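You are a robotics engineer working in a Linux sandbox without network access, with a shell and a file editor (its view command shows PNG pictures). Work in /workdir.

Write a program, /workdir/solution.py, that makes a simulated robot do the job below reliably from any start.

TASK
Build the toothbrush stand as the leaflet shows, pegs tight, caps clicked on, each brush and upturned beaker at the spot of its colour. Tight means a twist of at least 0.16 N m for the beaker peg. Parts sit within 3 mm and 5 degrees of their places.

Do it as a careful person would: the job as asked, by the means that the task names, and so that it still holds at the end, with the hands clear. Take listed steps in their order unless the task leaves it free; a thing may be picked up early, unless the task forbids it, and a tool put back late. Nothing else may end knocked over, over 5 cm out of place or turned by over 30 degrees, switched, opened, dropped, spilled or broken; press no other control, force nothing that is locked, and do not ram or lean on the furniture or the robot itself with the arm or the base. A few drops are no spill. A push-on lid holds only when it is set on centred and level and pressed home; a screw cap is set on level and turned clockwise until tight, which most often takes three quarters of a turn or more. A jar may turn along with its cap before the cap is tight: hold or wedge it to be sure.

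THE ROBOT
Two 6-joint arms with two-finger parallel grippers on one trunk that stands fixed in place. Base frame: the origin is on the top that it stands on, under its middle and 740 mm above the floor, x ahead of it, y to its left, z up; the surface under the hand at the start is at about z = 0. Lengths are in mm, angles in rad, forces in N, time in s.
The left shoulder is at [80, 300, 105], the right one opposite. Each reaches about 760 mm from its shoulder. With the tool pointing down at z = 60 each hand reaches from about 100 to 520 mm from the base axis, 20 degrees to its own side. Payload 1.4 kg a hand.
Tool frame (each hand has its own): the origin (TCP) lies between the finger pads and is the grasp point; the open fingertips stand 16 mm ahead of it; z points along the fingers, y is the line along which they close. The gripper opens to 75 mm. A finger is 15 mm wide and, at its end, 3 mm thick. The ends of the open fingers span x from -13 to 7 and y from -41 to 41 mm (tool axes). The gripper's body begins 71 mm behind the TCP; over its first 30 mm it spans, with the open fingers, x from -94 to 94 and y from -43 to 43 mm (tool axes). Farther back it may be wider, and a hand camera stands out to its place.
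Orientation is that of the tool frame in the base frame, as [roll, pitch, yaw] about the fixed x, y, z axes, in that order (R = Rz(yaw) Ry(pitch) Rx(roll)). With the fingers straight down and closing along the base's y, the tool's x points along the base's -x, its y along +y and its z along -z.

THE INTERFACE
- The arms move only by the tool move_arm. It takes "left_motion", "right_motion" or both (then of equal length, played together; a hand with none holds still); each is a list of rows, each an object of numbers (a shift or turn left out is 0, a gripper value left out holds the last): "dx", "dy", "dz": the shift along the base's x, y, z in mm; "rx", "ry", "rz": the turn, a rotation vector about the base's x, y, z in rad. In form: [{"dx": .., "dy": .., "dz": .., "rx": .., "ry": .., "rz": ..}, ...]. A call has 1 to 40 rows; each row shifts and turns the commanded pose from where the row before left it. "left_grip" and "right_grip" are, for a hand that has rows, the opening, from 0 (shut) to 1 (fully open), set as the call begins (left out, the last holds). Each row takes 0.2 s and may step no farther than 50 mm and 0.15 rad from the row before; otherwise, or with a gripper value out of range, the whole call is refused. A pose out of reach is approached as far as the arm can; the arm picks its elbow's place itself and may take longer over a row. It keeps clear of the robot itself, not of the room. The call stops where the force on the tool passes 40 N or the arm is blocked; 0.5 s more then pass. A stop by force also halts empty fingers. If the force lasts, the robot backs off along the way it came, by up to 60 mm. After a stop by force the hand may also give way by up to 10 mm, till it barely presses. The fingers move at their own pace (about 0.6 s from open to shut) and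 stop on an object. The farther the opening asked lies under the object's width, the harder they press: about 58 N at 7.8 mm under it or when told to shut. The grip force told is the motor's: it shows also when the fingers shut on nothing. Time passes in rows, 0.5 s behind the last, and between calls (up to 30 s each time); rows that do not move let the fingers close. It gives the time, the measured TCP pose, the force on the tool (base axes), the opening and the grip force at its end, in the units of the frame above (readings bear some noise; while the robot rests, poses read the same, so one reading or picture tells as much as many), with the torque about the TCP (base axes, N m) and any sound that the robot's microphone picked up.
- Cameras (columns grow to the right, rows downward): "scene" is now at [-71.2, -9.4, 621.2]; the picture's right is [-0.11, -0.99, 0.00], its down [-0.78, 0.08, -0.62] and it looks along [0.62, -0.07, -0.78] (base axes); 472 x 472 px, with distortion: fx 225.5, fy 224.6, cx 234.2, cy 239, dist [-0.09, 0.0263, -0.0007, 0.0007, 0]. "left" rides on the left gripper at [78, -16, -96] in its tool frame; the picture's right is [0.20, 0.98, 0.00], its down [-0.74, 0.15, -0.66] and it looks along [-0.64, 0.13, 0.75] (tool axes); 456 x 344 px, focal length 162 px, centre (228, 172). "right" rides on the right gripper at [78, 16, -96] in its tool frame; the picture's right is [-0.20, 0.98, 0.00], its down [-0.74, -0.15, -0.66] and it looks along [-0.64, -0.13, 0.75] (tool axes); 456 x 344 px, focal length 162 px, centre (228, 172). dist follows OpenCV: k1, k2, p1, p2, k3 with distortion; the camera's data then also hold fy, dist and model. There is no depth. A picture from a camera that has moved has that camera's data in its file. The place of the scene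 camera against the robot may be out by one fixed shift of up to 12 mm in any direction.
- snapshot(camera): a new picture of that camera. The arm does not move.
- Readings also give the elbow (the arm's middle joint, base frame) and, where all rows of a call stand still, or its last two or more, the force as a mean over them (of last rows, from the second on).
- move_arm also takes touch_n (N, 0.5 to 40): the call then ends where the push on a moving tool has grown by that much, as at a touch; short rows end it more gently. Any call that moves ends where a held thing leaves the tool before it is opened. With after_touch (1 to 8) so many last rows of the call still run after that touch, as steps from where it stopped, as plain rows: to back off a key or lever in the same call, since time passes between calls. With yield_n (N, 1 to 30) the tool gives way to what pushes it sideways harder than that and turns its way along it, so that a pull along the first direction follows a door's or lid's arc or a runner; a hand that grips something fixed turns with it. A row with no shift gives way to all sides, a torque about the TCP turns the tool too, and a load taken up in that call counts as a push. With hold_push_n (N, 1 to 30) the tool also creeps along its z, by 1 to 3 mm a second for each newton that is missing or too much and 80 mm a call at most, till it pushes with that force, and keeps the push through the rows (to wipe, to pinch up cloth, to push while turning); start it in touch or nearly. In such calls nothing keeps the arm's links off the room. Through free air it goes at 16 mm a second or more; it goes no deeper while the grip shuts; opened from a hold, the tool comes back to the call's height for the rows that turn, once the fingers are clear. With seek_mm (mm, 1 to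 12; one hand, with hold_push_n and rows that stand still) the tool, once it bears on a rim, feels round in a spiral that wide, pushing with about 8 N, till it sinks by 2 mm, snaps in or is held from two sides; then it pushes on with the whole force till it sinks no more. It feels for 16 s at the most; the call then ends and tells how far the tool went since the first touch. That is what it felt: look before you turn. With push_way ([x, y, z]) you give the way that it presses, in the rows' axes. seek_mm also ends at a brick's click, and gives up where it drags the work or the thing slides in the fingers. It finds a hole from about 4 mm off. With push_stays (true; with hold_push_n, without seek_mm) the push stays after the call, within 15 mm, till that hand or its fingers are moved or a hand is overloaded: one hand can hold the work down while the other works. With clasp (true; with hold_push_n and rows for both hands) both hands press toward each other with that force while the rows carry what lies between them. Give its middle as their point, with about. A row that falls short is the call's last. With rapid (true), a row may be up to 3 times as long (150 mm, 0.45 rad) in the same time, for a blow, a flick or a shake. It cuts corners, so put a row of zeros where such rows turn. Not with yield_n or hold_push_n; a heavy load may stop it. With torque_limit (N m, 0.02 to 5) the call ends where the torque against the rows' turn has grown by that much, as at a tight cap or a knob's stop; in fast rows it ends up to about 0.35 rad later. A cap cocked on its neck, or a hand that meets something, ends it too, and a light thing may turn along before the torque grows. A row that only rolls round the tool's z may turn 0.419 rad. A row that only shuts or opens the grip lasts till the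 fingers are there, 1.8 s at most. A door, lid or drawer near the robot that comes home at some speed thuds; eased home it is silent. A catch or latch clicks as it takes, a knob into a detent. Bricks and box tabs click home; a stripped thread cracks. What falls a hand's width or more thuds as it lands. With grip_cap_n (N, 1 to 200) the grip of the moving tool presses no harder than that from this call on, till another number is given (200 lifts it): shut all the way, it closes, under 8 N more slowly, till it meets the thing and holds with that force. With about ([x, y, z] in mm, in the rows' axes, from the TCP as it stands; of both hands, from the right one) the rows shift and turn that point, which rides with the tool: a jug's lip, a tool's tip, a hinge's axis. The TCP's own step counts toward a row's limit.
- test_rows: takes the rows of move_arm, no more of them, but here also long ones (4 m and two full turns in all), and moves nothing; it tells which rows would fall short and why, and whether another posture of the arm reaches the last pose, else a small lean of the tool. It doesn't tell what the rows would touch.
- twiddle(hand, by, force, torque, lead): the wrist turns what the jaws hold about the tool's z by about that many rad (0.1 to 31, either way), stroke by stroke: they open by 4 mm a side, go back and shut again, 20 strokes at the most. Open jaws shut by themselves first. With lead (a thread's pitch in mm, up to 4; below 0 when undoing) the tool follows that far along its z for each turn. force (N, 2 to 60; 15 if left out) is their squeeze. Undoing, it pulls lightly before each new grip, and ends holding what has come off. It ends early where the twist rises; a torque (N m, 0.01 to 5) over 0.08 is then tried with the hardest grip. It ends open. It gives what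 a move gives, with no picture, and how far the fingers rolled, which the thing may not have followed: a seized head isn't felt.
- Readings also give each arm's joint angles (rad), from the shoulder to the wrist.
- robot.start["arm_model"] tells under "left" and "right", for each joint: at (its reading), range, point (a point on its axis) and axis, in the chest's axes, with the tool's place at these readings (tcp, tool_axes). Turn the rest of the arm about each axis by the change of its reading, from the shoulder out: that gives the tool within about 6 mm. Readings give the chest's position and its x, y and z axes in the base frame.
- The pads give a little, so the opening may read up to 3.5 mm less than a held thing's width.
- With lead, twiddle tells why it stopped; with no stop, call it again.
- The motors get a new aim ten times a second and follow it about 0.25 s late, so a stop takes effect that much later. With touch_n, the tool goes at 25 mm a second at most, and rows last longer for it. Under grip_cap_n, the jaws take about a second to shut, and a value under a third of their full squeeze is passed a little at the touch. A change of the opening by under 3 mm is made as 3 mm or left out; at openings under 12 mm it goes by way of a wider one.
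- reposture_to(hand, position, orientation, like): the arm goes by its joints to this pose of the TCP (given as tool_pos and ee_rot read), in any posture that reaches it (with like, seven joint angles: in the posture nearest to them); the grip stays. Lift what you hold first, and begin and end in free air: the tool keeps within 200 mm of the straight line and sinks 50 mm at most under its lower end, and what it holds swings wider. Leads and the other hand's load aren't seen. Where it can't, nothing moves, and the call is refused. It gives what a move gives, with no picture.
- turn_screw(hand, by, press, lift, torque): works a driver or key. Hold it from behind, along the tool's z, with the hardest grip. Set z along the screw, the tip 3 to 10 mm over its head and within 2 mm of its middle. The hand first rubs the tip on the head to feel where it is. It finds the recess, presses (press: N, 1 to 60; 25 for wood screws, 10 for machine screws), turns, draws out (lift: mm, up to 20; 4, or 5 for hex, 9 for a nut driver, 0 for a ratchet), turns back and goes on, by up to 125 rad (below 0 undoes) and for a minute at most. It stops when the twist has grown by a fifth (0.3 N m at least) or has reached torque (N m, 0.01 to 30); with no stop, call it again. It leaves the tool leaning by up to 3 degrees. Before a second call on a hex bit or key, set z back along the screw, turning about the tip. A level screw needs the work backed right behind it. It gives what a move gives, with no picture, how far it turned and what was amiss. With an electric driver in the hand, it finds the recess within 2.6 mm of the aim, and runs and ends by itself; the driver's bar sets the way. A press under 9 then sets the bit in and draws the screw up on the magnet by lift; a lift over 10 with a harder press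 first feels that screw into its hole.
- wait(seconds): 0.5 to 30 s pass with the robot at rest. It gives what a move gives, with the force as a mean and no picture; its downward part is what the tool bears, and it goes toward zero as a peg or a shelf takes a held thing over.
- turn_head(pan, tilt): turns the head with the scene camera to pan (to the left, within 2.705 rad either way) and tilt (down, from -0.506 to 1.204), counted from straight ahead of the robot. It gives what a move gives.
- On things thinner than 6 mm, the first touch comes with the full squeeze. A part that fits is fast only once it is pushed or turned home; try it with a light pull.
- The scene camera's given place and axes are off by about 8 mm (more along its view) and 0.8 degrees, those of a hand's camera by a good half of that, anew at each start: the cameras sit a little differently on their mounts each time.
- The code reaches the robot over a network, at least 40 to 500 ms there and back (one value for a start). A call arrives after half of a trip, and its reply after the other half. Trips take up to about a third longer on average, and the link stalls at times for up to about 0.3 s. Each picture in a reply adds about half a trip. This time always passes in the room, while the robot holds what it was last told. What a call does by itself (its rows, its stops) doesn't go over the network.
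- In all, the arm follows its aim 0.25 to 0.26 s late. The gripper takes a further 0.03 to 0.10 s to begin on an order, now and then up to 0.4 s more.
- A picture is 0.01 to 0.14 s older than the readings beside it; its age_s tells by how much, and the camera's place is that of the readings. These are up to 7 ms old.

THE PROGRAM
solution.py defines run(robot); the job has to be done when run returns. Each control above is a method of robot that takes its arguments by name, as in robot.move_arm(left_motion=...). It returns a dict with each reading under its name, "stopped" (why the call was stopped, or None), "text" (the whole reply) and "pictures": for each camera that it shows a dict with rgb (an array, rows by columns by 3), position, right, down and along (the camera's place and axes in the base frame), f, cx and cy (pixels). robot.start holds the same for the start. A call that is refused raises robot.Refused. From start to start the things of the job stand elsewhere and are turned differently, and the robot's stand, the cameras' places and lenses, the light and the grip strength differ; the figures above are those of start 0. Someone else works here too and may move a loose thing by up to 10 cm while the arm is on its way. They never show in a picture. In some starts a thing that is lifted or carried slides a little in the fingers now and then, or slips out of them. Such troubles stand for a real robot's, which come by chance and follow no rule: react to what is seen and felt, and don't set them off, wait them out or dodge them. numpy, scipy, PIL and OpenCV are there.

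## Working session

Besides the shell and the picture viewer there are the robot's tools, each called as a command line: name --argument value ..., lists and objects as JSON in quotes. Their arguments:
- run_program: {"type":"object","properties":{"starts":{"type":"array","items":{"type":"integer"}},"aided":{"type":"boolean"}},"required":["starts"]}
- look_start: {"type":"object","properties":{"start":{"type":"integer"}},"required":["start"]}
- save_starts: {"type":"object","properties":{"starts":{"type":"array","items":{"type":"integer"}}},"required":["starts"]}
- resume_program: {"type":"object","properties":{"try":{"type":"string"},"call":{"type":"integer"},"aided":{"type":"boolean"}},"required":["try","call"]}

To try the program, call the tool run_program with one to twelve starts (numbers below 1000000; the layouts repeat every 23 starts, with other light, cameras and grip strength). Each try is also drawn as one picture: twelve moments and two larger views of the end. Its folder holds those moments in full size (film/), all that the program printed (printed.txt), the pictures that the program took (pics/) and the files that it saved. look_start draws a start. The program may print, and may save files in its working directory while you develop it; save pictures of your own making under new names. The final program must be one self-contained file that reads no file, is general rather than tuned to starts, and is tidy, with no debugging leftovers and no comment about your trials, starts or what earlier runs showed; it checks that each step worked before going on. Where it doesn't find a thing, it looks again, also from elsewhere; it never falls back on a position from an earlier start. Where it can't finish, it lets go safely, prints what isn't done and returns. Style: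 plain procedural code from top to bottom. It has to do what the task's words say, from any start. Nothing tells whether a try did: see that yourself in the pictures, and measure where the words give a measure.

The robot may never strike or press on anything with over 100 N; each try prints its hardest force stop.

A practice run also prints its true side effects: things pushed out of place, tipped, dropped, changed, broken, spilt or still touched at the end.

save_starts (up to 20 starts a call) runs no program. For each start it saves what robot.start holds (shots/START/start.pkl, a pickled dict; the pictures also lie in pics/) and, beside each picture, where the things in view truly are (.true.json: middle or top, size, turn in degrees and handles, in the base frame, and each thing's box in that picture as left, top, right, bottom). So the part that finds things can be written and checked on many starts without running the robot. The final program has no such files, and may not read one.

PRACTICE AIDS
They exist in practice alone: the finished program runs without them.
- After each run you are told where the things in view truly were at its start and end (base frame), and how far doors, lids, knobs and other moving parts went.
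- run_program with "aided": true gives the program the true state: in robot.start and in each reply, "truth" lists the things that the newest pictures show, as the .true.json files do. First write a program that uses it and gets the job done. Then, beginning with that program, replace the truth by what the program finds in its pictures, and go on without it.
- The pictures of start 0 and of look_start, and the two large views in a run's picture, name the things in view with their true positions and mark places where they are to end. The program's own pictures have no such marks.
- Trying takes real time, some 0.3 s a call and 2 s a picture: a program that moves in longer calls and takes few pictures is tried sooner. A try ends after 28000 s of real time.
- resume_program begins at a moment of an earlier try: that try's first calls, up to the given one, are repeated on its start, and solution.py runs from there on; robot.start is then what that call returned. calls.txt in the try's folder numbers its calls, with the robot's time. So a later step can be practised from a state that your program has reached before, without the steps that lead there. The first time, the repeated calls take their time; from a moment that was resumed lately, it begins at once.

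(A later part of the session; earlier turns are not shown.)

```bash
cd /workdir; cat dev/tail.py dev/t34.py dev/t8.py dev/t31.py; grep -n "Setback\|^move\|^placed" runs/029_start38/log.txt | tail -50
```

```text
# ---- development harness
import pickle, time, traceback, os
np.set_printoptions(precision=3, suppress=True, linewidth=200)


class Counted:
    def __init__(self, robot, calls):
        self.robot, self.calls, self.start, self.Refused, self.time, self.truth, self.picture = robot, calls, robot.start, robot.Refused, 0, {}, None

    def __getattr__(self, name):
        def call(**kw):
            reply = getattr(self.robot, name)(**kw)
            self.calls += 1
            self.time = reply.get("time_s", self.time)
            if name != "snapshot" and (reply.get("stopped") or extra(reply)):
                print("      #%d %s" % (self.calls, name), reply.get("stopped"), extra(reply))
            if name == "snapshot":
                self.picture = (kw["camera"], reply["pictures"][kw["camera"]])
            if reply.get("truth"):
                self.truth = reply["truth"]
            return reply
        return call


def extra(reply):
    return [l for l in reply["text"].split("\n") if l and not l.startswith(("left_", "right_", "left joints", "right joints", "time_s", "chest", "head pan", "truth", "stops so"))]


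def checkpoint():
    robot, world.robot = world.robot, None
    saved = [(t, t.kind, t.solids, t.points, t.sighting) for t in world.things]
    for t in world.things:
        t.kind = t.solids = t.points = t.sighting = None
    pickle.dump((world.__dict__, RANDOM.bit_generator.state), open("cp_%04d.pkl" % robot.calls, "wb"))
    for t, *rest in saved:
        t.kind, t.solids, t.points, t.sighting = rest
    world.robot = robot
    print("== checkpoint", robot.calls, "t=%.0f" % robot.time, "cpu=%.0f" % time.process_time())


_study = study


def study(view, first=()):
    robot, world.robot = world.robot, None
    if robot.picture and KEEP and (robot.picture[0] != "scene" or robot.calls < 40):
        saved = [(t, t.kind, t.solids, t.points, t.sighting) for t in world.things]
        for t in world.things:
            t.kind = t.solids = t.points = t.sighting = None
        rgb = np.array(robot.picture[1]["rgb"], np.uint8)
        if robot.picture[0] != "scene":
            rgb[270:] = 30
        picture = dict(robot.picture[1], rgb=cv2.imencode(".png", rgb)[1])
        replies = [arm.reply for arm in world.arms]
        for arm in world.arms:
            arm.reply = {k: v for k, v in arm.reply.items() if k != "pictures"}
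        pickle.dump((dict(world.__dict__, covariance=world.covariance.astype(np.float32)), (robot.picture[0], picture), list(first)), open("st_%04d.pkl" % robot.calls, "wb"))
        for arm, reply in zip(world.arms, replies):
            arm.reply = reply
        for t, *rest in saved:
            t.kind, t.solids, t.points, t.sighting = rest
    world.robot = robot
    print("#%d" % robot.calls, end="")
    return _study(view, first)


def restore(state):
    world.__dict__.update(state)
    for thing in world.things:
        thing.kind = KINDS[thing.name]
        thing.solids, thing.points = thing.kind.solids, thing.kind.points


def report():
    for thing in world.things:
        if thing.pose is not None and not thing.holder:
            print("  at", thing.name, thing.paint, carry(thing.pose, (thing.points.max(0) + thing.points.min(0)) / 2).round(1), np.degrees(np.arctan2(thing.pose[1, 0], thing.pose[0, 0])).round(1))


_run = run


def run(robot):
    try:
        if RESUME:
            saved = pickle.load(open(RESUME, "rb"))
            restore(saved[0])
            if len(saved) == 2:
                RANDOM.bit_generator.state = saved[1]
            world.robot = Counted(robot, int(RESUME[-8:-4]))
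            resume()
        else:
            _run(Counted(robot, 0))
    except SystemExit:
        print("ABORT")
    except BaseException:
        print(traceback.format_exc()[-900:])
    print("END t=%.0f cpu=%.0f" % (world.robot.time, time.process_time()))
    if REPORT:
        report()


def resume():
    build()
    withdraw()


_advance = advance
MADE = [0, 0]


def advance():
    if MADE[0] >= LIMIT or MADE[1] >= SETBACKS:
        raise SystemExit
    MADE[0] += 1
    MADE[1] += 1
    result = _advance()
    MADE[1] -= 1
    return result


LOG = open("log.txt", "w", buffering=1)
GLIDES = open("glides.txt", "w", buffering=1)
_print = print


def print(*a, file=None, **k):
    if file:
        return _print(*a, file=file, **k)
    _print(*a, file=LOG, **k)
    if not str(a[0]).startswith((" ", "#", "==")):
        _print(*a, **k)


def state(arm, tag):
    goal = goal_of(arm.move)
    print("    %s" % tag, (untwist(inv(goal) @ tool_now(arm) @ arm.held.pose) * [1, 1, 1, 1e3, 1e3, 1e3]).round(1), np.round(arm.reply[arm.side + "_force"]), "t=%.0f" % world.robot.time)

from h import *
from scipy.optimize import least_squares
S=load()
for run in sys.argv[1:]:
    D={0:[],1:[]}
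    for f in sorted(glob.glob('/workdir/runs/%s/st_*.pkl'%run)):
        W=pickle.load(open(f,'rb'))[0]
        for k,a in enumerate(W['arms']):
            if not a.held and (not D[k] or np.abs(D[k][-1][1]-a.joints).max()>.02): D[k].append((a.command,a.joints,a.shoulder,int(f[-8:-4])))
    for k in D:
      for half in (0,1):
        E=D[k][2:];E=E[:len(E)//2] if half==0 else E[len(E)//2:]
        C=np.array([e[0] for e in E]);J=np.array([e[1] for e in E]);sh=E[0][2]
        def res(p,free):
            d=p[:6]*free*[1,1,1,1e-3,1e-3,1e-3];C2=S.pose_of(S.twist(d)[:3,:3]@C[:,:3,:3],C[:,:3,3]+d[:3])
            r=(S.solve(sh,C2)-J)*1e3-p[6:12]
            return np.r_[np.nan_to_num(np.abs(r)-p[12:]).ravel(),p[:6]*[.1,.1,.1,.03,.03,.03],p[6:12]*.3]
        o=[least_squares(res,np.r_[np.zeros(12),[12]*6],args=(fr,),loss='soft_l1',f_scale=3) for fr in (0,1)]
        print(run[-2:],'LR'[k],len(E),'cost %.0f -> %.0f'%(o[0].cost,o[1].cost),'d',o[1].x[:6].round(1),'b',o[1].x[6:12].round(0),'f',o[1].x[12:].round(0))
"""planner on true layouts: t8.py all|s1,s2 [seed] [only=step names]"""
from fake import *
ONLY=sys.argv[3].split(',') if len(sys.argv)>3 else None
for s in (range(23) if sys.argv[1]=='all' else map(int,sys.argv[1].split(','))):
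    m,v=truth_world(s);W=m.world;foot=m.named('foot')[0];o='';t0=time.time()
    R=np.random.default_rng(int(sys.argv[2])*100+s)
    W.spots=np.eye(6)
    if int(sys.argv[2]):
        for a in W.arms: a.errors[:6]=R.normal(size=6)*[.008,.012,.02,.04,.015,.04]
    for step in m.places():
      W.steps=[step];o+=' | '+step[0][0][:4];n=0
      while [x for x in m.open_tasks() if x[0].pose is not None]:
        T=[x for x in m.open_tasks() if x[0].pose is not None];n+=1
        try:
            if n>14 or (ONLY and step[0][0] not in ONLY): raise m.Setback('')
            mv=m.choose(T);a=mv.arm;t=mv.thing;o+=' %s%.0f:%.0f'%(a.side[0],np.degrees(mv.tilt),mv.cost)
            tool=t.pose@mv.grasp;G=m.goal_of(mv)
            if m.route(a,m.joints_for(a,tool@m.shift(z=-mv.back)),mv.opening) is None: o+=' NOROUTE1'
            a.joints=m.joints_for(a,m.shift(z=t.joint.lift)@tool);a.held=t;a.move=mv;t.holder=a;t.pose=np.linalg.inv(mv.grasp);t.handled=True
            if m.route(a,m.joints_for(a,m.shift(z=mv.joint.lift)@G@mv.grasp),mv.width) is None: o+=' NOROUTE2'
            a.held=t.holder=None;t.pose=G;a.joints=m.joints_for(a,G@mv.grasp@m.shift(z=-mv.back))
            if mv.joint is m.JOINTS['peg']:
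                try: o+='(%.1f)'%np.ptp(m.stroke_of(a))
                except m.Setback: o+=' NOSTROKE'
            if m.route(a,a.rest,mv.opening) is None: o+=' NOROUTE3'
            a.joints=a.rest;t.joint,t.stops,t.place,t.support=mv.joint,mv.stops,mv.place,mv.support
        except m.Setback as e:
            t,place=T[0];t.place=place;t.pose=foot.pose@place;t.handled=True
            if not ONLY or step[0][0] in ONLY: o+=' FAIL-'+t.paint
    print(s,'%.0fs'%(time.time()-t0),o,flush=True)
"""t31.py run: at each brush release, the model's distances to the other brushes, and their heads before/after"""
from st import *
import re
def heads(f):
    v,first=restore(f);W=S.world;foot=W.things[0];o={}
    for t in W.things:
        if t.name in('foot','bridge','dish') : S.track(t,v)
    for t in S.named('brush'):
        if t.pose is None or t.holder or t.support is not foot: continue
        S.loosen(t,S.doubt_of(t.pose,1,.2,.03,.05,(0,0,10)))
        if S.track(t,v):
            P=np.linalg.inv(foot.pose)@t.pose;h=S.carry(P,[0,0,150]);h[0]-=min(S.BRUSH_X,key=lambda x:abs(x-h[0]));o[t.paint]=h[:2]
    return o
for run in sys.argv[1:]:
  print('==',run)
  log=open('/workdir/runs/%s/log.txt'%run).read().split('\n');F=lambda n:'/workdir/runs/%s/st_%04d.pkl'%(run,n)
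  import os
  for i,l in enumerate(log):
    if l.startswith('move brush'): mv=l
    if l.startswith('          seen') and 'mv' in dir() and not log[i+1].startswith('    centre') and mv.startswith('move brush') and i>log.index(next(x for x in log if x.startswith('move brush'))):
        N=lambda ls:[int(re.match(r'#(\d+)',x)[1]) for x in ls if re.match(r'#(\d+)',x) and os.path.exists(F(int(re.match(r'#(\d+)',x)[1])))]
        b,a=N(log[:i])[-2:],N(log[i:])[:2]
        if len(a)<2: continue
        v,_=restore(F(b[-1]));W=S.world;arm=next((x for x in W.arms if x.held),None)
        if not arm: continue
        foot=W.things[0];T=S.tool_now(arm);Tf=np.linalg.inv(foot.pose)@T;balls=S.hand_balls(arm,arm.move.opening);o={}
        for t in S.named('brush'):
            if t.holder or t.support is not foot: continue
            d=np.array([S.distances(S.carry(T@S.shift(z=-k),balls[:,:3]),t)-balls[:,3] for k in (0,10,20,30,40)]);k=np.unravel_index(d.argmin(),d.shape)
            o[t.paint]='%s d=%.1f b%s'%(t.paint[:3],d.min(),balls[k[1]].round().astype(int).tolist())
        H=[[heads(F(n)) for n in x] for x in (b,a)]
        print(mv[11:32],'#%d'%b[-1],'az %.0f'%np.degrees(np.arctan2(Tf[0,2],Tf[1,2])))
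        for p in o:
            m=[np.mean([h[p] for h in x if p in h] or [[np.nan]*2],0) for x in H]
            print('       ',o[p].ljust(40),m[0].round(),m[1].round(),'KNOCK' if np.linalg.norm(m[1]-m[0])>3.5 else '')
83:placed post wood [-0.  -0.2  0.1] 0.004 yaw -0.00 q 0.95 t=192
86:move bridge wood left tilt 0 cost 6.7 [214. 197. 101.] t=192
106:placed bridge wood [-0.2  0.2 -0.3] 0.002 yaw -3.14 q 0.95 t=225
109:move cap dark left tilt 0 cost 7.3 [154. 135. 112.] t=225
143:move cap dark left tilt 0 cost 7.3 [275. 258. 113.] t=295
163:move peg white left tilt -52 cost 14.8 [300. 430.   0.] t=332
165:Setback: the peg is not where it was
170:move peg white left tilt -45 cost 14.8 [120. 460.   0.] t=366
172:Setback: the peg is not where it was
177:move peg white left tilt -68 cost 15.0 [270. 400.   0.] t=397
191:move peg white left tilt 0 cost 8.1 [316. 300.  21.] t=444
230:move peg white left tilt -45 cost 14.8 [150. 490.   0.] t=623
245:move peg white left tilt 0 cost 8.2 [112.  94.  21.] t=674
291:move beaker green left tilt -30 cost 7.7 [317. 300.  33.] t=866
327:placed beaker green [ 0.5 -0.4  0.3] 0.011 yaw -1.58 q 0.90 t=946
330:move beaker orange left tilt 38 cost 8.4 [112.  94.  33.] t=953
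358:placed beaker orange [-0.2 -1.1  0.7] 0.003 yaw -3.14 q 0.97 t=1011
361:move brush pink right tilt 52 cost 9.0 [202. 184.  17.] t=1019
394:placed brush pink [-1.1  0.7 -0.1] 0.017 yaw 0.07 q 0.84 t=1078
397:move brush red right tilt 68 cost 12.1 [252. 235.  17.] t=1078
451:placed brush red [ 0.5  1.7 -0.1] 0.034 yaw -0.03 q 0.91 t=1145
454:move brush dark left tilt 60 cost 16.1 [113. -62.   5.] t=1145
481:move brush dark right tilt 45 cost 9.3 [176. 158.  17.] t=1212
514:placed brush dark [-0.2  0.7  0. ] 0.010 yaw -0.07 q 0.77 t=1275
517:move brush yellow left tilt 60 cost 16.2 [113. -62.   5.] t=1275
537:move brush yellow right tilt 60 cost 9.5 [227. 210.  17.] t=1326
565:placed brush yellow [ 1.1 -1.8 -0.2] 0.006 yaw 0.13 q 0.95 t=1383
569:placed beaker green [0.7 1.2 0.6] 0.021 yaw -1.55 q 0.75 t=1387
570:placed beaker orange [-0.9 -0.8  1. ] 0.005 yaw 3.12 q 0.90 t=1387
571:placed brush red [-1.4  2.2 -1. ] 0.008 yaw -0.04 q 0.92 t=1387
572:placed brush yellow [ 0.2 -1.7 -0.2] 0.016 yaw 0.06 q 0.90 t=1387
573:placed brush pink [-1.5  1.6 -1.2] 0.011 yaw -0.08 q 0.70 t=1387
574:placed brush dark [-0.8  2.2 -0.4] 0.009 yaw -0.22 q 0.86 t=1387
576:placed brush dark [-0.8  2.5 -0.4] 0.005 yaw -0.22 q 0.92 t=1392
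577:Setback: the brush does not sit right
580:move brush dark right tilt 52 cost 10.5 [176. 159.  17.] t=1392
589:Setback: the brush is not in its place
599:Setback: no way to take the brush to its place
604:Setback: no way to take the brush to its place
609:Setback: no way to take the brush to its place
612:move brush dark right tilt 52 cost 12.6 [176. 158.  17.] t=1436
615:Setback: the brush lies elsewhere than thought
618:move brush dark right tilt 68 cost 13.3 [176. 158.  17.] t=1444
659:placed brush dark [-1.3 -1.9 -0.2] 0.037 yaw -0.16 q 0.92 t=1485
661:placed brush dark [-0.6 -0.8 -0.2] 0.041 yaw -0.20 q 0.86 t=1490
662:Setback: the brush does not sit right
665:move brush dark right tilt 45 cost 13.2 [176. 159.  17.] t=1490
697:placed brush dark [-3.  -2.6 -0.2] 0.036 yaw 0.06 q 0.89 t=1528
699:placed brush dark [-1.2 -2.3 -0.2] 0.037 yaw 0.07 q 0.86 t=1533
700:Setback: the brush does not sit right
```

```bash
cd /workdir; ls runs/029_start62 | grep -v "^st_\|^cp_"; sed -n 100,106p runs/029_start62/calls.txt | cut -c1-400; python - <<'E'
import pickle,glob
f=sorted(glob.glob('/workdir/runs/029_start62/st_*.pkl'))[60]
W=pickle.load(open(f,'rb'))[0]
r=W['arms'][0].reply
for k,v in r.items(): print(k,repr(v)[:1500])
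E
cd dev; OMP_NUM_THREADS=1 timeout 500 python t34.py 029_start38 029_start40 029_start46 029_start50 029_start59 029_start60 029_start62 029_start66
```

```text
calls.txt
film
film.png
glides.txt
log.txt
pics
printed.txt
solution.py
100 196.6 s move_arm
101 196.7 s snapshot
102 200.0 s move_arm
103 200.1 s snapshot
104 202.1 s move_arm
105 203.1 s move_arm
106 205.2 s move_arm
stopped None
text "time_s: 372.5\nleft_tool_pos: [264.4, 412.3, 323.8]\nleft_ee_rot: [3.136, 0.845, -2.644]\nleft_force: [1.9, -0.6, 4.0]\nleft_mean force: [1.55, -0.92, 3.7]\nleft_wrist_torque: [0.03, 0.11, 0.0]\nleft_finger_gap: 35.3\nleft_grasp_force: 0.1\nleft_joint angles: [-0.499, -0.466, 0.0, 1.508, 1.255, 1.576, 0.0]\nleft_elbow: [-27.1, 253.1, 341.0]\nright_tool_pos: [265.3, -415.9, 329.3]\nright_ee_rot: [-3.135, 0.864, 2.623]\nright_force: [0.8, 0.9, -0.1]\nright_mean force: [0.62, -0.12, 0.33]\nright_wrist_torque: [0.0, 0.08, 0.0]\nright_finger_gap: 47.9\nright_grasp_force: 0.0\nright_joint angles: [-0.503, -0.463, 0.0, 1.492, 1.248, 1.59, 0.01]\nright_elbow: [-26.2, -253.0, 341.0]\nleft joints allow a turn about the tool's z of: [2.269, -2.269]\nchest position: [0.0, -0.0, 105.0]\nchest axes: [[1.0, 0.0, 0.0], [0.0, 1.0, 0.0], [0.0, 0.0, 1.0]]\nhead pan, tilt: [-0.257, 0.976]"
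time_s 372.5
left_tool_pos [264.4, 412.3, 323.8]
left_ee_rot [3.136, 0.845, -2.644]
left_force [1.9, -0.6, 4.0]
left_mean force [1.55, -0.92, 3.7]
left_wrist_torque [0.03, 0.11, 0.0]
left_finger_gap 35.3
left_grasp_force 0.1
left_joint angles [-0.499, -0.466, 0.0, 1.508, 1.255, 1.576, 0.0]
left_elbow [-27.1, 253.1, 341.0]
right_tool_pos [265.3, -415.9, 329.3]
right_ee_rot [-3.135, 0.864, 2.623]
right_force [0.8, 0.9, -0.1]
right_mean force [0.62, -0.12, 0.33]
right_wrist_torque [0.0, 0.08, 0.0]
right_finger_gap 47.9
right_grasp_force 0.0
right_joint angles [-0.503, -0.463, 0.0, 1.492, 1.248, 1.59, 0.01]
right_elbow [-26.2, -253.0, 341.0]
left joints allow a turn about the tool's z of [2.269, -2.269]
chest position [0.0, -0.0, 105.0]
chest axes [[1.0, 0.0, 0.0], [0.0, 1.0, 0.0], [0.0, 0.0, 1.0]]
head pan, tilt [-0.257, 0.976]
38 L 26 cost 1049 -> 935 d [-0.6 -0.2 -0.6 -1.5 -0.7 -4.5] b [ 0.  3.  2. -4.  1.  5.] f [ 9. 13. 13. 10. 11. 12.]
38 L 27 cost 1304 -> 1138 d [-0.2  0.5  0.3  4.3  1.3 -2.7] b [-1.  5. -8.  2.  1.  0.] f [ 8. 14. 16. 13. 15. 12.]
38 R 20 cost 1145 -> 969 d [ 1.1 -0.8  0.8  2.1 -1.5 -1.4] b [-1.  6. -5. -1. -1. -2.] f [ 6. 12. 15. 15. 17. 12.]
38 R 21 cost 1055 -> 736 d [ 2.4 -0.8  0.7  2.2  2.4 -2.3] b [ -1.   7. -10.  -1.  -5.   5.] f [ 5. 17. 19. 15. 16. 10.]
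40 L 18 cost 938 -> 754 d [ 0.3 -0.9 -2.3  2.9  1.1 -0. ] b [-1. -3.  9. -8. -1. -1.] f [ 8. 14. 13. 11. 12. 14.]
40 L 18 cost 963 -> 640 d [ 0.7 -2.  -0.1 -1.2  2.3  3.8] b [-0.  3. -2.  1.  0. -5.] f [ 5.  9. 14. 15. 15. 14.]
40 R 26 cost 1427 -> 1245 d [ 1.5 -0.5 -1.4 -2.4  1.5  0.6] b [ 1.  3. -0. -4. -0. -1.] f [ 8. 17. 14. 14. 14. 15.]
40 R 27 cost 1815 -> 1487 d [-1.6 -0.2  1.  -2.9  7.7  1.5] b [ 2. -0. -8.  9.  1. -1.] f [ 9. 13. 17. 14. 15. 11.]
46 L 24 cost 972 -> 893 d [ 1.  -1.1  1.3 -6.4 -3.9 -3.2] b [ 1. -7. -6. -1.  5.  5.] f [ 8. 16. 16.  9. 13. 13.]
46 L 24 cost 1360 -> 1018 d [ 1.3 -1.3  4.1  0.5 -0.8 -6.3] b [ -3.   7. -19.  11.  -3.   6.] f [ 8.  8. 18. 15. 18. 12.]
46 R 27 cost 1519 -> 1288 d [ 0.9 -0.9 -1.  -0.2  2.5 -9.2] b [-3.  9.  3. -6. -1.  5.] f [ 7. 12. 14. 11. 11. 10.]
46 R 27 cost 3004 -> 1059 d [ 4.6 -1.4  2.5  0.1 11.8  6.7] b [  2.   4. -11.   8.  -6.  -6.] f [ 8.  7. 13. 10. 12. 10.]
50 L 21 cost 1059 -> 1010 d [-0.1 -0.2  0.1  1.2  2.4  2.5] b [ 1.  3. -3. -0. -1. -2.] f [10. 13. 14. 14. 12. 12.]
50 L 21 cost 1116 -> 926 d [-1.3 -1.9 -1.4  3.   3.8 -2. ] b [-3. -5. 13. -9. -1. -2.] f [ 8.  7.  9. 15. 12. 12.]
50 R 23 cost 1065 -> 830 d [ 1.  -1.3 -1.  -0.3 -1.7  1.6] b [-3. -1.  1. -3. -3. -5.] f [10. 13. 14. 14. 11. 12.]
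50 R 23 cost 2209 -> 1340 d [ 4.3 -1.   2.6  2.1  5.9  5.4] b [  2.  11. -16.   9.  -2.  -4.] f [ 6. 10. 16. 14. 13. 11.]
59 L 25 cost 1151 -> 1045 d [-0.  -0.6  0.   2.1 -0.5 -3.7] b [-1. -2.  1. -1.  0.  2.] f [ 9. 12. 13. 12. 11. 12.]
59 L 26 cost 1277 -> 947 d [ 3.1  2.4  1.2 10.  -4.1  9.6] b [  5.   1.  -3. -11.  -6.   0.] f [ 6.  8.  9.  8. 15.  9.]
59 R 22 cost 1032 -> 967 d [-0.7  0.2 -0.1 -1.3  2.4 -1.8] b [ 0. -1. -3.  0. -1.  4.] f [ 8. 10. 16. 12. 12. 15.]
59 R 23 cost 1200 -> 1004 d [-1.2 -1.7  0.7 -1.5  8.1 -4.8] b [  2.  10. -11.   8.  -2.   3.] f [ 5.  6. 15. 13. 13. 14.]
60 L 22 cost 1419 -> 1190 d [ 2.9  2.4 -1.   6.4 -5.7  0.2] b [ 7.  1. -1.  6. -1.  7.] f [10. 17. 15. 15. 13. 10.]
60 L 22 cost 1819 -> 1264 d [  3.8  -0.4  -1.8   4.2 -11.    8.1] b [ -4.   2.  17.  -6. -12.   4.] f [15. 16. 12. 17. 11. 12.]
60 R 28 cost 1088 -> 1057 d [ 0.4  0.2 -0.3  1.3 -0.7 -2.4] b [-1.  1.  2. -5. -1.  2.] f [10. 16. 13. 11. 12. 12.]
60 R 29 cost 1988 -> 1422 d [ 0.3  2.4 -0.3  3.   7.5 10.3] b [  9.   8. -10.   9.   3. -12.] f [ 7. 11. 14. 10. 12.  8.]
62 L 28 cost 1654 -> 1289 d [-0.8 -1.8 -1.6  1.8  2.  -2.3] b [-2. -1.  0. -6.  3.  1.] f [ 9. 16. 16. 14. 14. 11.]
62 L 29 cost 1551 -> 952 d [ 1.7 -0.9  1.7  1.7  0.8  4.5] b [ 0.  1. -4.  2.  0. -5.] f [ 9. 12. 13. 13. 16. 13.]
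62 R 32 cost 1883 -> 1582 d [ 1.   0.   1.1  1.  -4.1  8.8] b [ -1.  -1.   6.  -5.  -4. -10.] f [ 8. 14. 14. 13. 13. 12.]
62 R 33 cost 2675 -> 1237 d [ 4.1 -0.2  5.4 -0.7 -3.8  1.7] b [ 6.  7. -9.  1.  6. -5.] f [ 7.  7. 14. 17. 13.  7.]
66 L 31 cost 2148 -> 1833 d [-3.2 -0.7 -1.9 -0.4  6.   0.4] b [-1. -1.  4. -2.  3.  1.] f [ 7. 15. 14. 15. 12.  7.]
66 L 32 cost 2753 -> 1228 d [-4.4 -0.5 -3.1  2.1  1.1  5.5] b [ 6. -2.  6. -8.  1. -1.] f [ 6. 11. 15. 18. 11.  9.]
66 R 34 cost 2034 -> 1852 d [ 0.1  0.6  1.4 -1.3  1.4 -0. ] b [ 0.  3. -8.  4.  2. -1.] f [ 8.  8. 16. 11. 12. 15.]
66 R 34 cost 2204 -> 1310 d [ 1.   0.7 -1.  -0.7 12.7  0. ] b [-1.  7. -6.  4. -4. -1.] f [ 6.  5. 17. 12. 14. 13.]
```

```bash
cd /workdir; cat > solution.py <<'E'
import numpy as np
from scipy.spatial.transform import Rotation as Rt
def run(robot):
    K=("dx","dy","dz","rx","ry","rz")
    def mv(rows):
        return robot.move_arm(left_motion=[dict(zip(K,map(float,r))) for r in rows])
    def ref(tag):
        a=np.array([8,8,8,0.03,0.03,0.03])
        r=mv([a,a,a,0*a,-a,-a,-a,0*a,0*a,0*a]);print(tag,r['left_tool_pos'],r['left_ee_rot'],r['left_joint angles']);return r
    mv([[-10,0,20,0,0,0]]*5)
    ref('0');ref('0')
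    for k in range(3): mv([[0.04,0,0,0,0,0.0004]]*40)
    ref('small rows: expect +4.8 mm, +0.048')
    rng=np.random.default_rng(0)
    for rep in range(3):
        for k in range(8):
            P=rng.normal(size=(40,3))*4;R=Rt.from_rotvec(rng.normal(size=(40,3))*0.02);P[-1]=0
            R=Rt.concatenate([Rt.identity(),R[:-1],Rt.identity()]);P=np.r_[[[0,0,0]],P]
            mv([np.r_[P[i+1]-P[i],(R[i+1]*R[i].inv()).as_rotvec()] for i in range(40)])
        r=ref('random')
    for rep in range(2):
        for k in range(30):
            p=rng.normal(size=6)*[2,2,2,.01,.01,.01]
            mv([p]);mv([-p])
        r=ref('short calls')
    r=robot.reposture_to(hand='left',position=r['left_tool_pos'],orientation=r['left_ee_rot'],like=r['left_joint angles']);print(r['text'])
E
```

```text
(no output)
```

resume_program --try "029_start62" --call 1

```text
start 62: the program ran to its end; ended at 186 s after 157 calls; force stops 0; side effects: none; picture: runs/030_start62/film.png
truly, at the start (base frame, mm): drip dish middle [125.0, -48.0, 10.0], turned -52.0 degrees; brush bridge middle [409.0, -111.0, 6.0], turned -66.0 degrees; bamboo post middle [378.0, 193.0, 65.0], turned -90.0 degrees; bamboo post middle [378.0, 137.0, 65.0], turned -90.0 degrees; green beaker middle [96.0, -540.0, 43.0], turned -87.0 degrees; orange beaker middle [221.0, -389.0, 43.0], turned -11.0 degrees; red toothbrush middle [365.0, -405.0, 97.0], turned -90.0 degrees; yellow toothbrush middle [365.0, -485.0, 97.0], turned -90.0 degrees; pink toothbrush middle [365.0, -365.0, 97.0], turned -90.0 degrees; black toothbrush middle [365.0, -445.0, 97.0], turned -90.0 degrees; post cap middle [436.0, 34.0, 9.0], turned -22.0 degrees; beaker peg middle [215.0, 277.0, 16.0], turned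 -52.0 degrees; post cap middle [141.0, 196.0, 9.0], turned -159.0 degrees; beaker peg middle [341.0, 366.0, 16.0], turned -83.0 degrees; mouthwash bottle middle [703.0, 420.0, 107.0], turned -95.0 degrees; leaflet middle [609.0, -62.0, 133.0], turned -91.0 degrees
truly, at the end (base frame, mm): drip dish middle [125.0, -48.0, 10.0], turned -52.0 degrees; brush bridge middle [409.0, -111.0, 6.0], turned -66.0 degrees; bamboo post middle [378.0, 193.0, 65.0], turned -90.0 degrees; bamboo post middle [378.0, 137.0, 65.0], turned -90.0 degrees; green beaker middle [96.0, -540.0, 43.0], turned -87.0 degrees; orange beaker middle [221.0, -389.0, 43.0], turned -11.0 degrees; red toothbrush middle [365.0, -405.0, 97.0], turned -90.0 degrees; yellow toothbrush middle [365.0, -485.0, 97.0], turned -90.0 degrees; pink toothbrush middle [365.0, -365.0, 97.0], turned -90.0 degrees; black toothbrush middle [365.0, -445.0, 97.0], turned -90.0 degrees; post cap middle [436.0, 34.0, 9.0], turned -22.0 degrees; beaker peg middle [215.0, 277.0, 16.0], turned -52.0 degrees; post cap middle [141.0, 196.0, 9.0], turned -159.0 degrees; beaker peg middle [341.0, 366.0, 16.0], turned -83.0 degrees; lid middle [703.0, 420.0, 202.0], turned -95.0 degrees; mouthwash bottle middle [703.0, 420.0, 107.0], turned -95.0 degrees
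0 [395.0, 294.0, 226.4] [-3.124, 0.258, -3.137] [0.009, 0.265, 0.0, 1.094, 1.524, 1.557, 0.014]
0 [395.0, 294.5, 226.5] [-3.126, 0.259, -3.135] [0.009, 0.265, 0.0, 1.094, 1.524, 1.559, 0.014]
small rows: expect +4.8 mm, +0.048 [394.6, 295.8, 230.4] [-3.131, 0.269, -3.096] [0.007, 0.26, 0.0, 1.084, 1.527, 1.574, 0.051]
random [382.5, 298.6, 220.8] [3.068, 0.237, -3.058] [0.04, 0.23, 0.0, 1.164, 1.522, 1.674, 0.122]
random [394.5, 298.9, 223.9] [3.135, 0.254, -3.033] [0.007, 0.264, 0.0, 1.107, 1.518, 1.606, 0.112]
random [380.5, 290.9, 229.4] [3.114, 0.264, -3.049] [0.044, 0.209, 0.0, 1.152, 1.524, 1.634, 0.133]
short calls [382.3, 293.1, 229.8] [3.11, 0.272, -3.04] [0.038, 0.208, 0.0, 1.154, 1.515, 1.639, 0.134]
short calls [387.5, 296.2, 230.0] [3.084, 0.281, -3.033] [0.042, 0.225, 0.0, 1.133, 1.515, 1.669, 0.145]
time_s: 185.7
left_tool_pos: [386.1, 295.9, 230.3]
left_ee_rot: [3.082, 0.276, -3.035]
left_force: [0.4, -0.6, 0.9]
left_wrist_torque: [-0.02, 0.06, 0.01]
left_finger_gap: 74.9
left_grasp_force: 0.0
left_joint angles: [0.044, 0.223, 0.0, 1.131, 1.522, 1.67, 0.145]
left_elbow: [139.1, 297.0, 361.9]
right_tool_pos: [185.8, -531.8, 125.7]
right_ee_rot: [-3.122, 0.005, 3.131]
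right_force: [0.4, 0.3, 0.1]
right_wrist_torque: [-0.01, -0.03, 0.05]
right_finger_gap: 74.9
right_grasp_force: 0.1
right_joint angles: [-0.935, 0.042, 0.0, 1.778, 1.302, 1.578, -0.925]
right_elbow: [77.9, -325.0, 369.0]
chest position: [0.0, -0.0, 105.0]
chest axes: [[1.0, 0.0, 0.0], [0.0, 1.0, 0.0], [0.0, 0.0, 1.0]]
head pan, tilt: [-0.257, 0.976]
```

```bash
cd /workdir; sed -i 's/mv(\[\[-10,0,20,0,0,0\]\]\*5)/mv([[0,0,20,0,-0.14,0]]*5)/' solution.py; sed -i 's/print(r\[.text.\])/print(r["left_tool_pos"],r["left_ee_rot"])/' solution.py; grep -n "0.14\|reposture" solution.py
```

```text
10:    mv([[0,0,20,0,-0.14,0]]*5)
26:    r=robot.reposture_to(hand='left',position=r['left_tool_pos'],orientation=r['left_ee_rot'],like=r['left_joint angles']);print(r["left_tool_pos"],r["left_ee_rot"])
```

resume_program --try "029_start62" --call 1

```text
start 62: the program ran to its end; ended at 364 s after 157 calls; force stops 0; side effects: none; picture: runs/031_start62/film.png
truly, at the start (base frame, mm): drip dish middle [125.0, -48.0, 10.0], turned -52.0 degrees; brush bridge middle [409.0, -111.0, 6.0], turned -66.0 degrees; bamboo post middle [378.0, 193.0, 65.0], turned -90.0 degrees; bamboo post middle [378.0, 137.0, 65.0], turned -90.0 degrees; green beaker middle [96.0, -540.0, 43.0], turned -87.0 degrees; orange beaker middle [221.0, -389.0, 43.0], turned -11.0 degrees; red toothbrush middle [365.0, -405.0, 97.0], turned -90.0 degrees; yellow toothbrush middle [365.0, -485.0, 97.0], turned -90.0 degrees; pink toothbrush middle [365.0, -365.0, 97.0], turned -90.0 degrees; black toothbrush middle [365.0, -445.0, 97.0], turned -90.0 degrees; post cap middle [436.0, 34.0, 9.0], turned -22.0 degrees; beaker peg middle [215.0, 277.0, 16.0], turned -52.0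 degrees; post cap middle [141.0, 196.0, 9.0], turned -159.0 degrees; beaker peg middle [341.0, 366.0, 16.0], turned -83.0 degrees; mouthwash bottle middle [703.0, 420.0, 107.0], turned -95.0 degrees; leaflet middle [609.0, -62.0, 133.0], turned -91.0 degrees
truly, at the end (base frame, mm): drip dish middle [125.0, -48.0, 10.0], turned -52.0 degrees; brush bridge middle [409.0, -111.0, 6.0], turned -66.0 degrees; bamboo post middle [378.0, 193.0, 65.0], turned -90.0 degrees; bamboo post middle [378.0, 137.0, 65.0], turned -90.0 degrees; green beaker middle [96.0, -540.0, 43.0], turned -87.0 degrees; orange beaker middle [221.0, -389.0, 43.0], turned -11.0 degrees; red toothbrush middle [365.0, -405.0, 97.0], turned -90.0 degrees; yellow toothbrush middle [365.0, -485.0, 97.0], turned -90.0 degrees; pink toothbrush middle [365.0, -365.0, 97.0], turned -90.0 degrees; black toothbrush middle [365.0, -445.0, 97.0], turned -90.0 degrees; post cap middle [436.0, 34.0, 9.0], turned -22.0 degrees; beaker peg middle [215.0, 277.0, 16.0], turned -52.0 degrees; post cap middle [141.0, 196.0, 9.0], turned -159.0 degrees; beaker peg middle [341.0, 366.0, 16.0], turned -83.0 degrees; lid middle [703.0, 420.0, 202.0], turned -95.0 degrees; mouthwash bottle middle [703.0, 420.0, 107.0], turned -95.0 degrees
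0 [394.6, 297.4, 328.5] [3.138, 0.965, 3.136] [0.012, -0.257, 0.0, 1.475, 0.958, 1.581, 0.005]
0 [393.6, 297.2, 328.9] [3.138, 0.967, 3.138] [0.014, -0.26, 0.0, 1.477, 0.96, 1.585, 0.007]
small rows: expect +4.8 mm, +0.048 [394.2, 299.2, 327.5] [3.137, 0.967, -3.098] [0.028, -0.26, 0.0, 1.482, 0.955, 1.634, 0.04]
random [392.8, 297.2, 328.5] [3.136, 0.962, -3.11] [0.031, -0.258, 0.0, 1.471, 0.967, 1.628, 0.037]
random [395.1, 299.4, 327.9] [3.133, 0.97, -3.105] [0.026, -0.26, 0.0, 1.484, 0.949, 1.63, 0.035]
random [396.2, 297.6, 329.0] [3.142, 0.966, -3.107] [0.028, -0.251, 0.0, 1.47, 0.958, 1.621, 0.035]
short calls [395.5, 297.7, 330.7] [3.14, 0.967, -3.102] [0.031, -0.25, 0.0, 1.461, 0.965, 1.63, 0.04]
short calls [393.5, 297.8, 330.0] [3.138, 0.965, -3.103] [0.031, -0.255, 0.0, 1.466, 0.967, 1.634, 0.04]
[393.7, 298.8, 329.9] [3.136, 0.965, -3.103]
```

```bash
cd /workdir; cat dev/t32.py; OMP_NUM_THREADS=1 python dev/t32.py 029_start38 029_start40 029_start46 029_start50 029_start59 029_start60 029_start62 029_start66 | cut -c1-220
```

```text
import sys,re,numpy as np
num=lambda s:np.array(re.findall(r'-?\d+\.?\d*',s),float)
for run in sys.argv[1:]:
    mv='';seen=None;turned=int(run.split('start')[1])%23 in (9,15,22);a=np.radians(135 if turned else 90);R=np.array([[np.cos(a),-np.sin(a)],[np.sin(a),np.cos(a)]])
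    for l in open(run+'/log.txt'):
        if l.startswith('move'): mv=l;n=0;seen=None
        if l.startswith('          seen') and 'brush' in mv: seen=num(l);n+=1
        if l.startswith('placed brush') and seen is not None:
            p=num(l);print(run[-2:],mv[11:31].ljust(20),'n=%d tip %5.1f %5.1f z %4.1f lean %4.0f %4.0f yaw %4.0f F %s'%(n,seen[3],seen[4],seen[5],seen[7],-seen[6],seen[8],seen[9:12]),'-> mid %5.1f %5.1f lean %2.0f yaw %4.0f'%(*R@p[:2],p[3]*1e3,p[4]*1e3),'LEAN' if p[3]>.02 else '');seen=NoneTraceback (most recent call last):
  File "/workdir/dev/t32.py", line 5, in <module>
    for l in open(run+'/log.txt'):
             ~~~~^^^^^^^^^^^^^^^^
FileNotFoundError: [Errno 2] No such file or directory: '029_start38/log.txt'
```

```bash
cd /workdir; cat src/e_vision.py
```

```text
# ---------------------------------------------------------------- pictures

def view_of(camera, picture):
    """A picture with its lens, its colours against those of the table, and the robot as it then stood."""
    arm = next((arm for arm in world.arms if arm.side == camera), None)
    rgb = np.asarray(picture["rgb"], np.float32)
    view = Bag(arm=arm, given=given_pose(picture), rgb=rgb, light=(rgb / 255) ** 2.2, maps={},
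               focal=np.array([picture["f"], picture.get("fy", picture["f"])]),
               middle=np.array([picture["cx"], picture["cy"]]) - 0.5, lens=np.array(picture.get("dist", [0.0] * 5)))
    if arm:
        note_joints(arm, solve(arm.shoulder, view.given @ inv(arm.given_mount)))
    view.joints = {arm.side: arm.joints for arm in world.arms}
    view.hands = {arm.side: Bag(name="hand", paint="dark", solids=hand_solids(arm.gap), gap=arm.gap, holder=arm,
                                pose=np.eye(4), slot=None, coarse=3, vague=0, loose=False) for arm in world.arms}
    logs = np.log(rgb + 4)
    colours = np.dstack([logs[..., 0] - logs[..., 2], logs[..., 1] - (logs[..., 0] + logs[..., 2]) / 2, logs.mean(2)])
    lit = colours[:150 if arm else None:2, ::2].reshape(-1, 3)
    lit = lit[lit[:, 2] > np.median(lit[:, 2]) - 0.6]
    bluest = lit[:, 0] < np.percentile(lit[:, 0], 8) + 0.08
    table, before = np.median(lit[bluest], 0), world.table_colours.get(camera)
    if before is not None and table[0] > before[0] + 0.06:
        table = before
    world.table_colours[camera] = table
    view.colours = colours - table
    return view


def given_pose(picture):
    axes = Rotation.from_matrix(np.c_[picture["right"], picture["down"], picture["along"]])
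    return pose_of(axes.as_matrix(), np.array(picture["position"], float))


def likeness(view, paint):
    """How much each pixel looks like a paint, from 0 to 1."""
    if paint not in view.maps:
        low, high = np.array(PAINTS[paint], np.float32).T
        outside = np.maximum(np.maximum(low - view.colours, view.colours - high), 0) / np.float32([0.05, 0.04, 0.13])
        view.maps[paint] = np.exp(-0.5 * (outside ** 2).sum(2))
    return view.maps[paint]


def distort(view, flat):
    k1, k2, p1, p2, k3 = view.lens
    if not k1:
        return flat
    square = np.minimum((flat ** 2).sum(-1, keepdims=True), 4)
    return (flat * (1 + square * (k1 + square * (k2 + square * k3)))
            + 2 * flat[..., :1] * flat[..., 1:] * [p1, p2] + (square + 2 * flat ** 2) * [p2, p1])


def pixels_of(view, points):
    return distort(view, points[..., :2] / np.maximum(points[..., 2:], 1)) * view.focal + view.middle


def rays_of(view, pixels):
    flat = wanted = (pixels - view.middle) / view.focal
    for _ in range(6):
        flat = flat + wanted - distort(view, flat)
    return np.concatenate([flat, np.ones_like(flat[..., :1])], -1)


def lookup(image, pixels):
    return cv2.remap(image, pixels.astype(np.float32), None, cv2.INTER_LINEAR, borderMode=cv2.BORDER_REPLICATE)


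def stage(view):
    """All known solids and the balls of the arms, in the camera's frame."""
    to_eye = inv(eye_of(view)[0])
    things = [thing for thing in world.things + world.fixed if thing.pose is not None]
    things += [view.hands[view.arm.side]] if view.arm else []
    tools = {arm.side: true_frames(arm, view.joints[arm.side])[6] for arm in world.arms}
    poses = [to_eye @ (tools[thing.holder.side] @ thing.pose if thing.holder else thing.pose) for thing in things]
    balls = [robot_balls(arm, view.joints[arm.side],
                         np.zeros((0, 4)) if arm is view.arm else hand_balls(arm, view.hands[arm.side].gap))
             for arm in world.arms]
    return Bag(things=list(zip(things, poses)), centres=carry(to_eye, np.concatenate([b[0] for b in balls])),
               radii=np.concatenate([b[1] for b in balls]))


def first_hits(things, rays):
    """For rays from the camera: the depth of the first solid they meet, and the number of its thing."""
    depths, owners, ways = np.full(len(rays), np.inf), np.full(len(rays), -1), unit(rays)
    for number, (thing, pose) in enumerate(things):
        for solid in thing.solids:
            if solid.role == "mark":
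                continue
            centre = carry(pose, solid.centre)
            along = ways @ centre
            near = np.flatnonzero((centre @ centre - along ** 2 < solid.radius ** 2) & (along > -solid.radius))
            if len(near):
                normals = solid.normals @ pose[:3, :3].T
                rates = rays[near] @ normals.T + 1e-12
                reach = (solid.offsets + normals @ pose[:3, 3]) / rates
                entry, leave = np.where(rates < 0, reach, -np.inf).max(1), np.where(rates > 0, reach, np.inf).min(1)
                hit = (entry < leave) & (entry > 0) & (entry < depths[near])
                depths[near[hit]], owners[near[hit]] = entry[hit], number
    return depths, owners


def behind_arms(scenery, points):
    ways = unit(points)
    along = ways @ scenery.centres.T
    crossed = (scenery.centres ** 2).sum(1) - along ** 2 < (scenery.radii + 3) ** 2
    return (crossed & (along > 0) & (along < norm(points, axis=1)[:, None])).any(1)


def solid_edges(view, solid, pose):
    """Points on the outline and the creases of a solid: each with a neighbour along the edge and one on the face."""
    eye = -pose[:3, 3] @ pose[:3, :3]
    front = solid.normals @ eye > solid.offsets
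    one, other = front[solid.edges[:, 2]], front[solid.edges[:, 3]]
    chosen = (one != other) | (one & other & solid.sharp & (solid.role == "body"))
    edges, crease = solid.edges[chosen], (one & other)[chosen]
    if not len(edges):
        return np.zeros((0, 10))
    starts, ends = solid.corners[edges[:, 0]], solid.corners[edges[:, 1]]
    lengths = norm(unit(starts - eye) - unit(ends - eye), axis=1) * view.focal[0] + 1e-9
    count = int(np.clip(lengths.sum() / 2.5, 16, 200))
    stations = (np.arange(count) + 0.5) * lengths.sum() / count
    k = np.searchsorted(np.cumsum(lengths), stations)
    share = ((np.cumsum(lengths)[k] - stations) / lengths[k])[:, None]
    points = starts[k] * share + ends[k] * (1 - share)
    faces = np.where(front[edges[k, 3]], edges[k, 3], edges[k, 2])
    return np.c_[points, points + 0.01 * unit(ends - starts)[k], points + 0.01 * unit(solid.middles[faces] - points),
                 crease[k]]


def visible_edges(view, scenery, thing, pose):
    """The edges of a thing that the camera can see, with normals that point away from its paint."""
    solids = [solid for solid in thing.solids if solid.role != "blind"]
    found = [solid_edges(view, solid, pose) for solid in solids]
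    mark, faint = np.repeat([(solid.role == "mark", solid.faint) for solid in solids], [len(rows) for rows in found], 0).T
    found = np.concatenate(found)
    crease, seen = found[:, 9] > 0, carry(pose, found[:, :9].reshape(-1, 3, 3))
    pixels, along, inward = np.moveaxis(pixels_of(view, seen), 1, 0)
    normals = unit((along - pixels)[:, ::-1] * [1, -1])
    normals *= (np.sign(((pixels - inward) * normals).sum(1)) * np.where(mark, -1, 1))[:, None]
    seen, size = seen[:, 0], np.array(view.rgb.shape[1::-1])
    k = np.flatnonzero((seen[:, 2] > 15) & (pixels > 3).all(1) & (pixels < size - 4).all(1))
    things = [(thing, pose)] + [entry for entry in scenery.things if entry[0] is not thing]
    beside = [rays_of(view, pixels[k] + side * normals[k]) for side in (2, -2)]
    depths, owners = (hits.reshape(3, -1) for hits in first_hits(things, np.concatenate([seen[k] / seen[k, 2:]] + beside)))
    alike = np.array([other.paint == thing.paint for other, _ in things] + [False])[owners[1]]
    hidden = (depths[0] < seen[k, 2] - 1) | ((depths[1:] < seen[k, 2] - 3) & (owners[1:] > 0)).any(0)
    k = k[~hidden & ~(alike & ~crease[k] & ~mark[k]) & ~behind_arms(scenery, seen[k])]
    return Bag(points=found[k, :3], pixels=pixels[k], normals=normals[k], crease=crease[k], telling=~(crease | faint)[k],
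               share=len(k) / max(len(found), 1))


def edge_slopes(view, edges, pose):
    """How far each edge moves along its normal, in pixels, with each component of a twist of the thing."""
    seen = carry(pose, edges.points)
    across = edges.normals * view.focal / seen[:, 2:]
    pull = np.c_[across, -(across * seen[:, :2]).sum(1) / seen[:, 2]] @ pose[:3, :3]
    return np.c_[pull, np.cross(edges.points, pull)]


def match_edges(view, paint, edges, reach):
    """How far along each normal the picture has an edge with the paint behind it, and whether it has one."""
    steps = np.arange(-reach - 3, reach + 3.1, 0.5)
    line = edges.pixels[:, None] + steps[:, None] * edges.normals[:, None]
    sideways = (edges.normals[:, ::-1] * [0.7, -0.7])[:, None]
    light = sum(lookup(view.light, line + k * sideways) for k in (-1, 0, 1)) / 3
    painted = lookup(likeness(view, paint), line)
    change = norm(np.gradient(light, axis=1), axis=2)
    contrast = norm(np.gradient(light ** 0.45, axis=1), axis=2)
    inner = slice(6, -6)
    peaks = (contrast[:, inner] >= contrast[:, 5:-7]) & (contrast[:, inner] >= contrast[:, 7:-5])
    before, after = np.max([painted[:, k:k - 12] for k in (0, 2, 4)], 0), painted[:, 10:-2]
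    scores = peaks * np.minimum(contrast[:, inner], 0.05) * before * np.where(edges.crease[:, None], 1, 1 - 0.7 * after)
    best = (scores * np.exp(-0.5 * (steps[inner] / reach) ** 2)).argmax(1)
    rows = np.arange(len(best))
    window = change[rows[:, None], best[:, None] + np.arange(3, 10)]
    window = np.maximum(window - 0.3 * window.max(1, keepdims=True), 1e-9)
    return steps[best + 6] + window @ np.arange(-1.5, 1.6, 0.5) / window.sum(1), scores[rows, best] > 0.005


def rough_fit(view, scenery, thing, pose, root):
    """Draws poses from what is known and keeps closing in on those that best enclose the thing's paint."""
    mean, spread = np.zeros(6), 1.3 * np.eye(6)
    for _ in range(7):
        edges = visible_edges(view, scenery, thing, pose @ twist(root @ mean))
        k = np.flatnonzero(~edges.crease)
        if len(k) < 8:
            break
        reach = np.sqrt(((edge_slopes(view, edges, pose) @ root @ spread) ** 2).sum(1).mean())
        if reach < 1:
            break
        k, blur = k[::1 + len(k) // 90], np.clip(reach / 2, 1, 5)
        painted = cv2.GaussianBlur(likeness(view, thing.paint), (0, 0), blur)
        draws = mean + RANDOM.normal(size=(300, 6)) @ spread.T
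        pixels = pixels_of(view, carry(pose @ twist(draws @ root.T), edges.points[k]))
        step = (blur + 0.5) * edges.normals[k]
        scores = (lookup(painted, pixels - step) - lookup(painted, pixels + step)).mean(1) - 0.002 * (draws ** 2).sum(1)
        best = draws[np.argsort(-scores)[:30]]
        mean, spread = best.mean(0), np.linalg.cholesky(np.cov(best.T) + 0.1 * spread @ spread.T)
    return mean


def vagueness(thing, pose):
    """The covariance of what one picture cannot tell: how far off a thing is, and how it leans toward the camera."""
    middle = thing.solids[0].centre
    ray = middle + pose[:3, 3] @ pose[:3, :3]
    across = np.cross(unit(ray), [0, 0, 1])
    root = np.c_[np.r_[ray, 0, 0, 0], np.r_[np.cross(middle, across), across]] * thing.vague
    return root @ root.T


def fit(view, scenery, thing, pose, root):
    """Fits a thing's edges to the picture, from a pose before the camera and the root of its covariance."""
    guess = rough_fit(view, scenery, thing, pose, root)
    for reach in (4, 3, 2, 1.5):
        fitted = pose @ twist(root @ guess)
        edges = visible_edges(view, scenery, thing, fitted)
        if edges.telling.sum() < 8:
            return None
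        offsets, found = match_edges(view, thing.paint, edges, reach)
        slopes = edge_slopes(view, edges, fitted)
        noise, rates, start = max(reach / 5, 0.35) * np.where(edges.crease, 1.5, 1), slopes @ root, guess
        misses = offsets
        for scale in (4, 2, 1, 1):
            trust = found / noise ** 2 / (1 + (misses / noise / scale) ** 2)
            guess = np.linalg.solve(rates.T * trust @ rates + np.eye(6), rates.T * trust @ (offsets + rates @ start))
            misses = offsets - rates @ (guess - start)
    good = found & (np.abs(misses) < 0.8)
    information = slopes.T * trust @ slopes + 1e-6 * np.eye(6) / MODEL_ERROR ** 2
    alone = np.linalg.solve(information, slopes.T * trust @ offsets)
    model_error = np.diag((thing.coarse + 2 * (not view.arm)) * MODEL_ERROR) ** 2 + vagueness(thing, fitted)
    weight = np.linalg.cholesky(inv(inv(information) + model_error)).T
    return Bag(pose=fitted, weight=weight, rest=alone, quality=good[edges.telling].mean(), count=good[~edges.crease].sum(),
               share=edges.share, surprise=norm(guess), best=pose @ twist(root @ guess), edges=edges, offsets=offsets, found=found)
```

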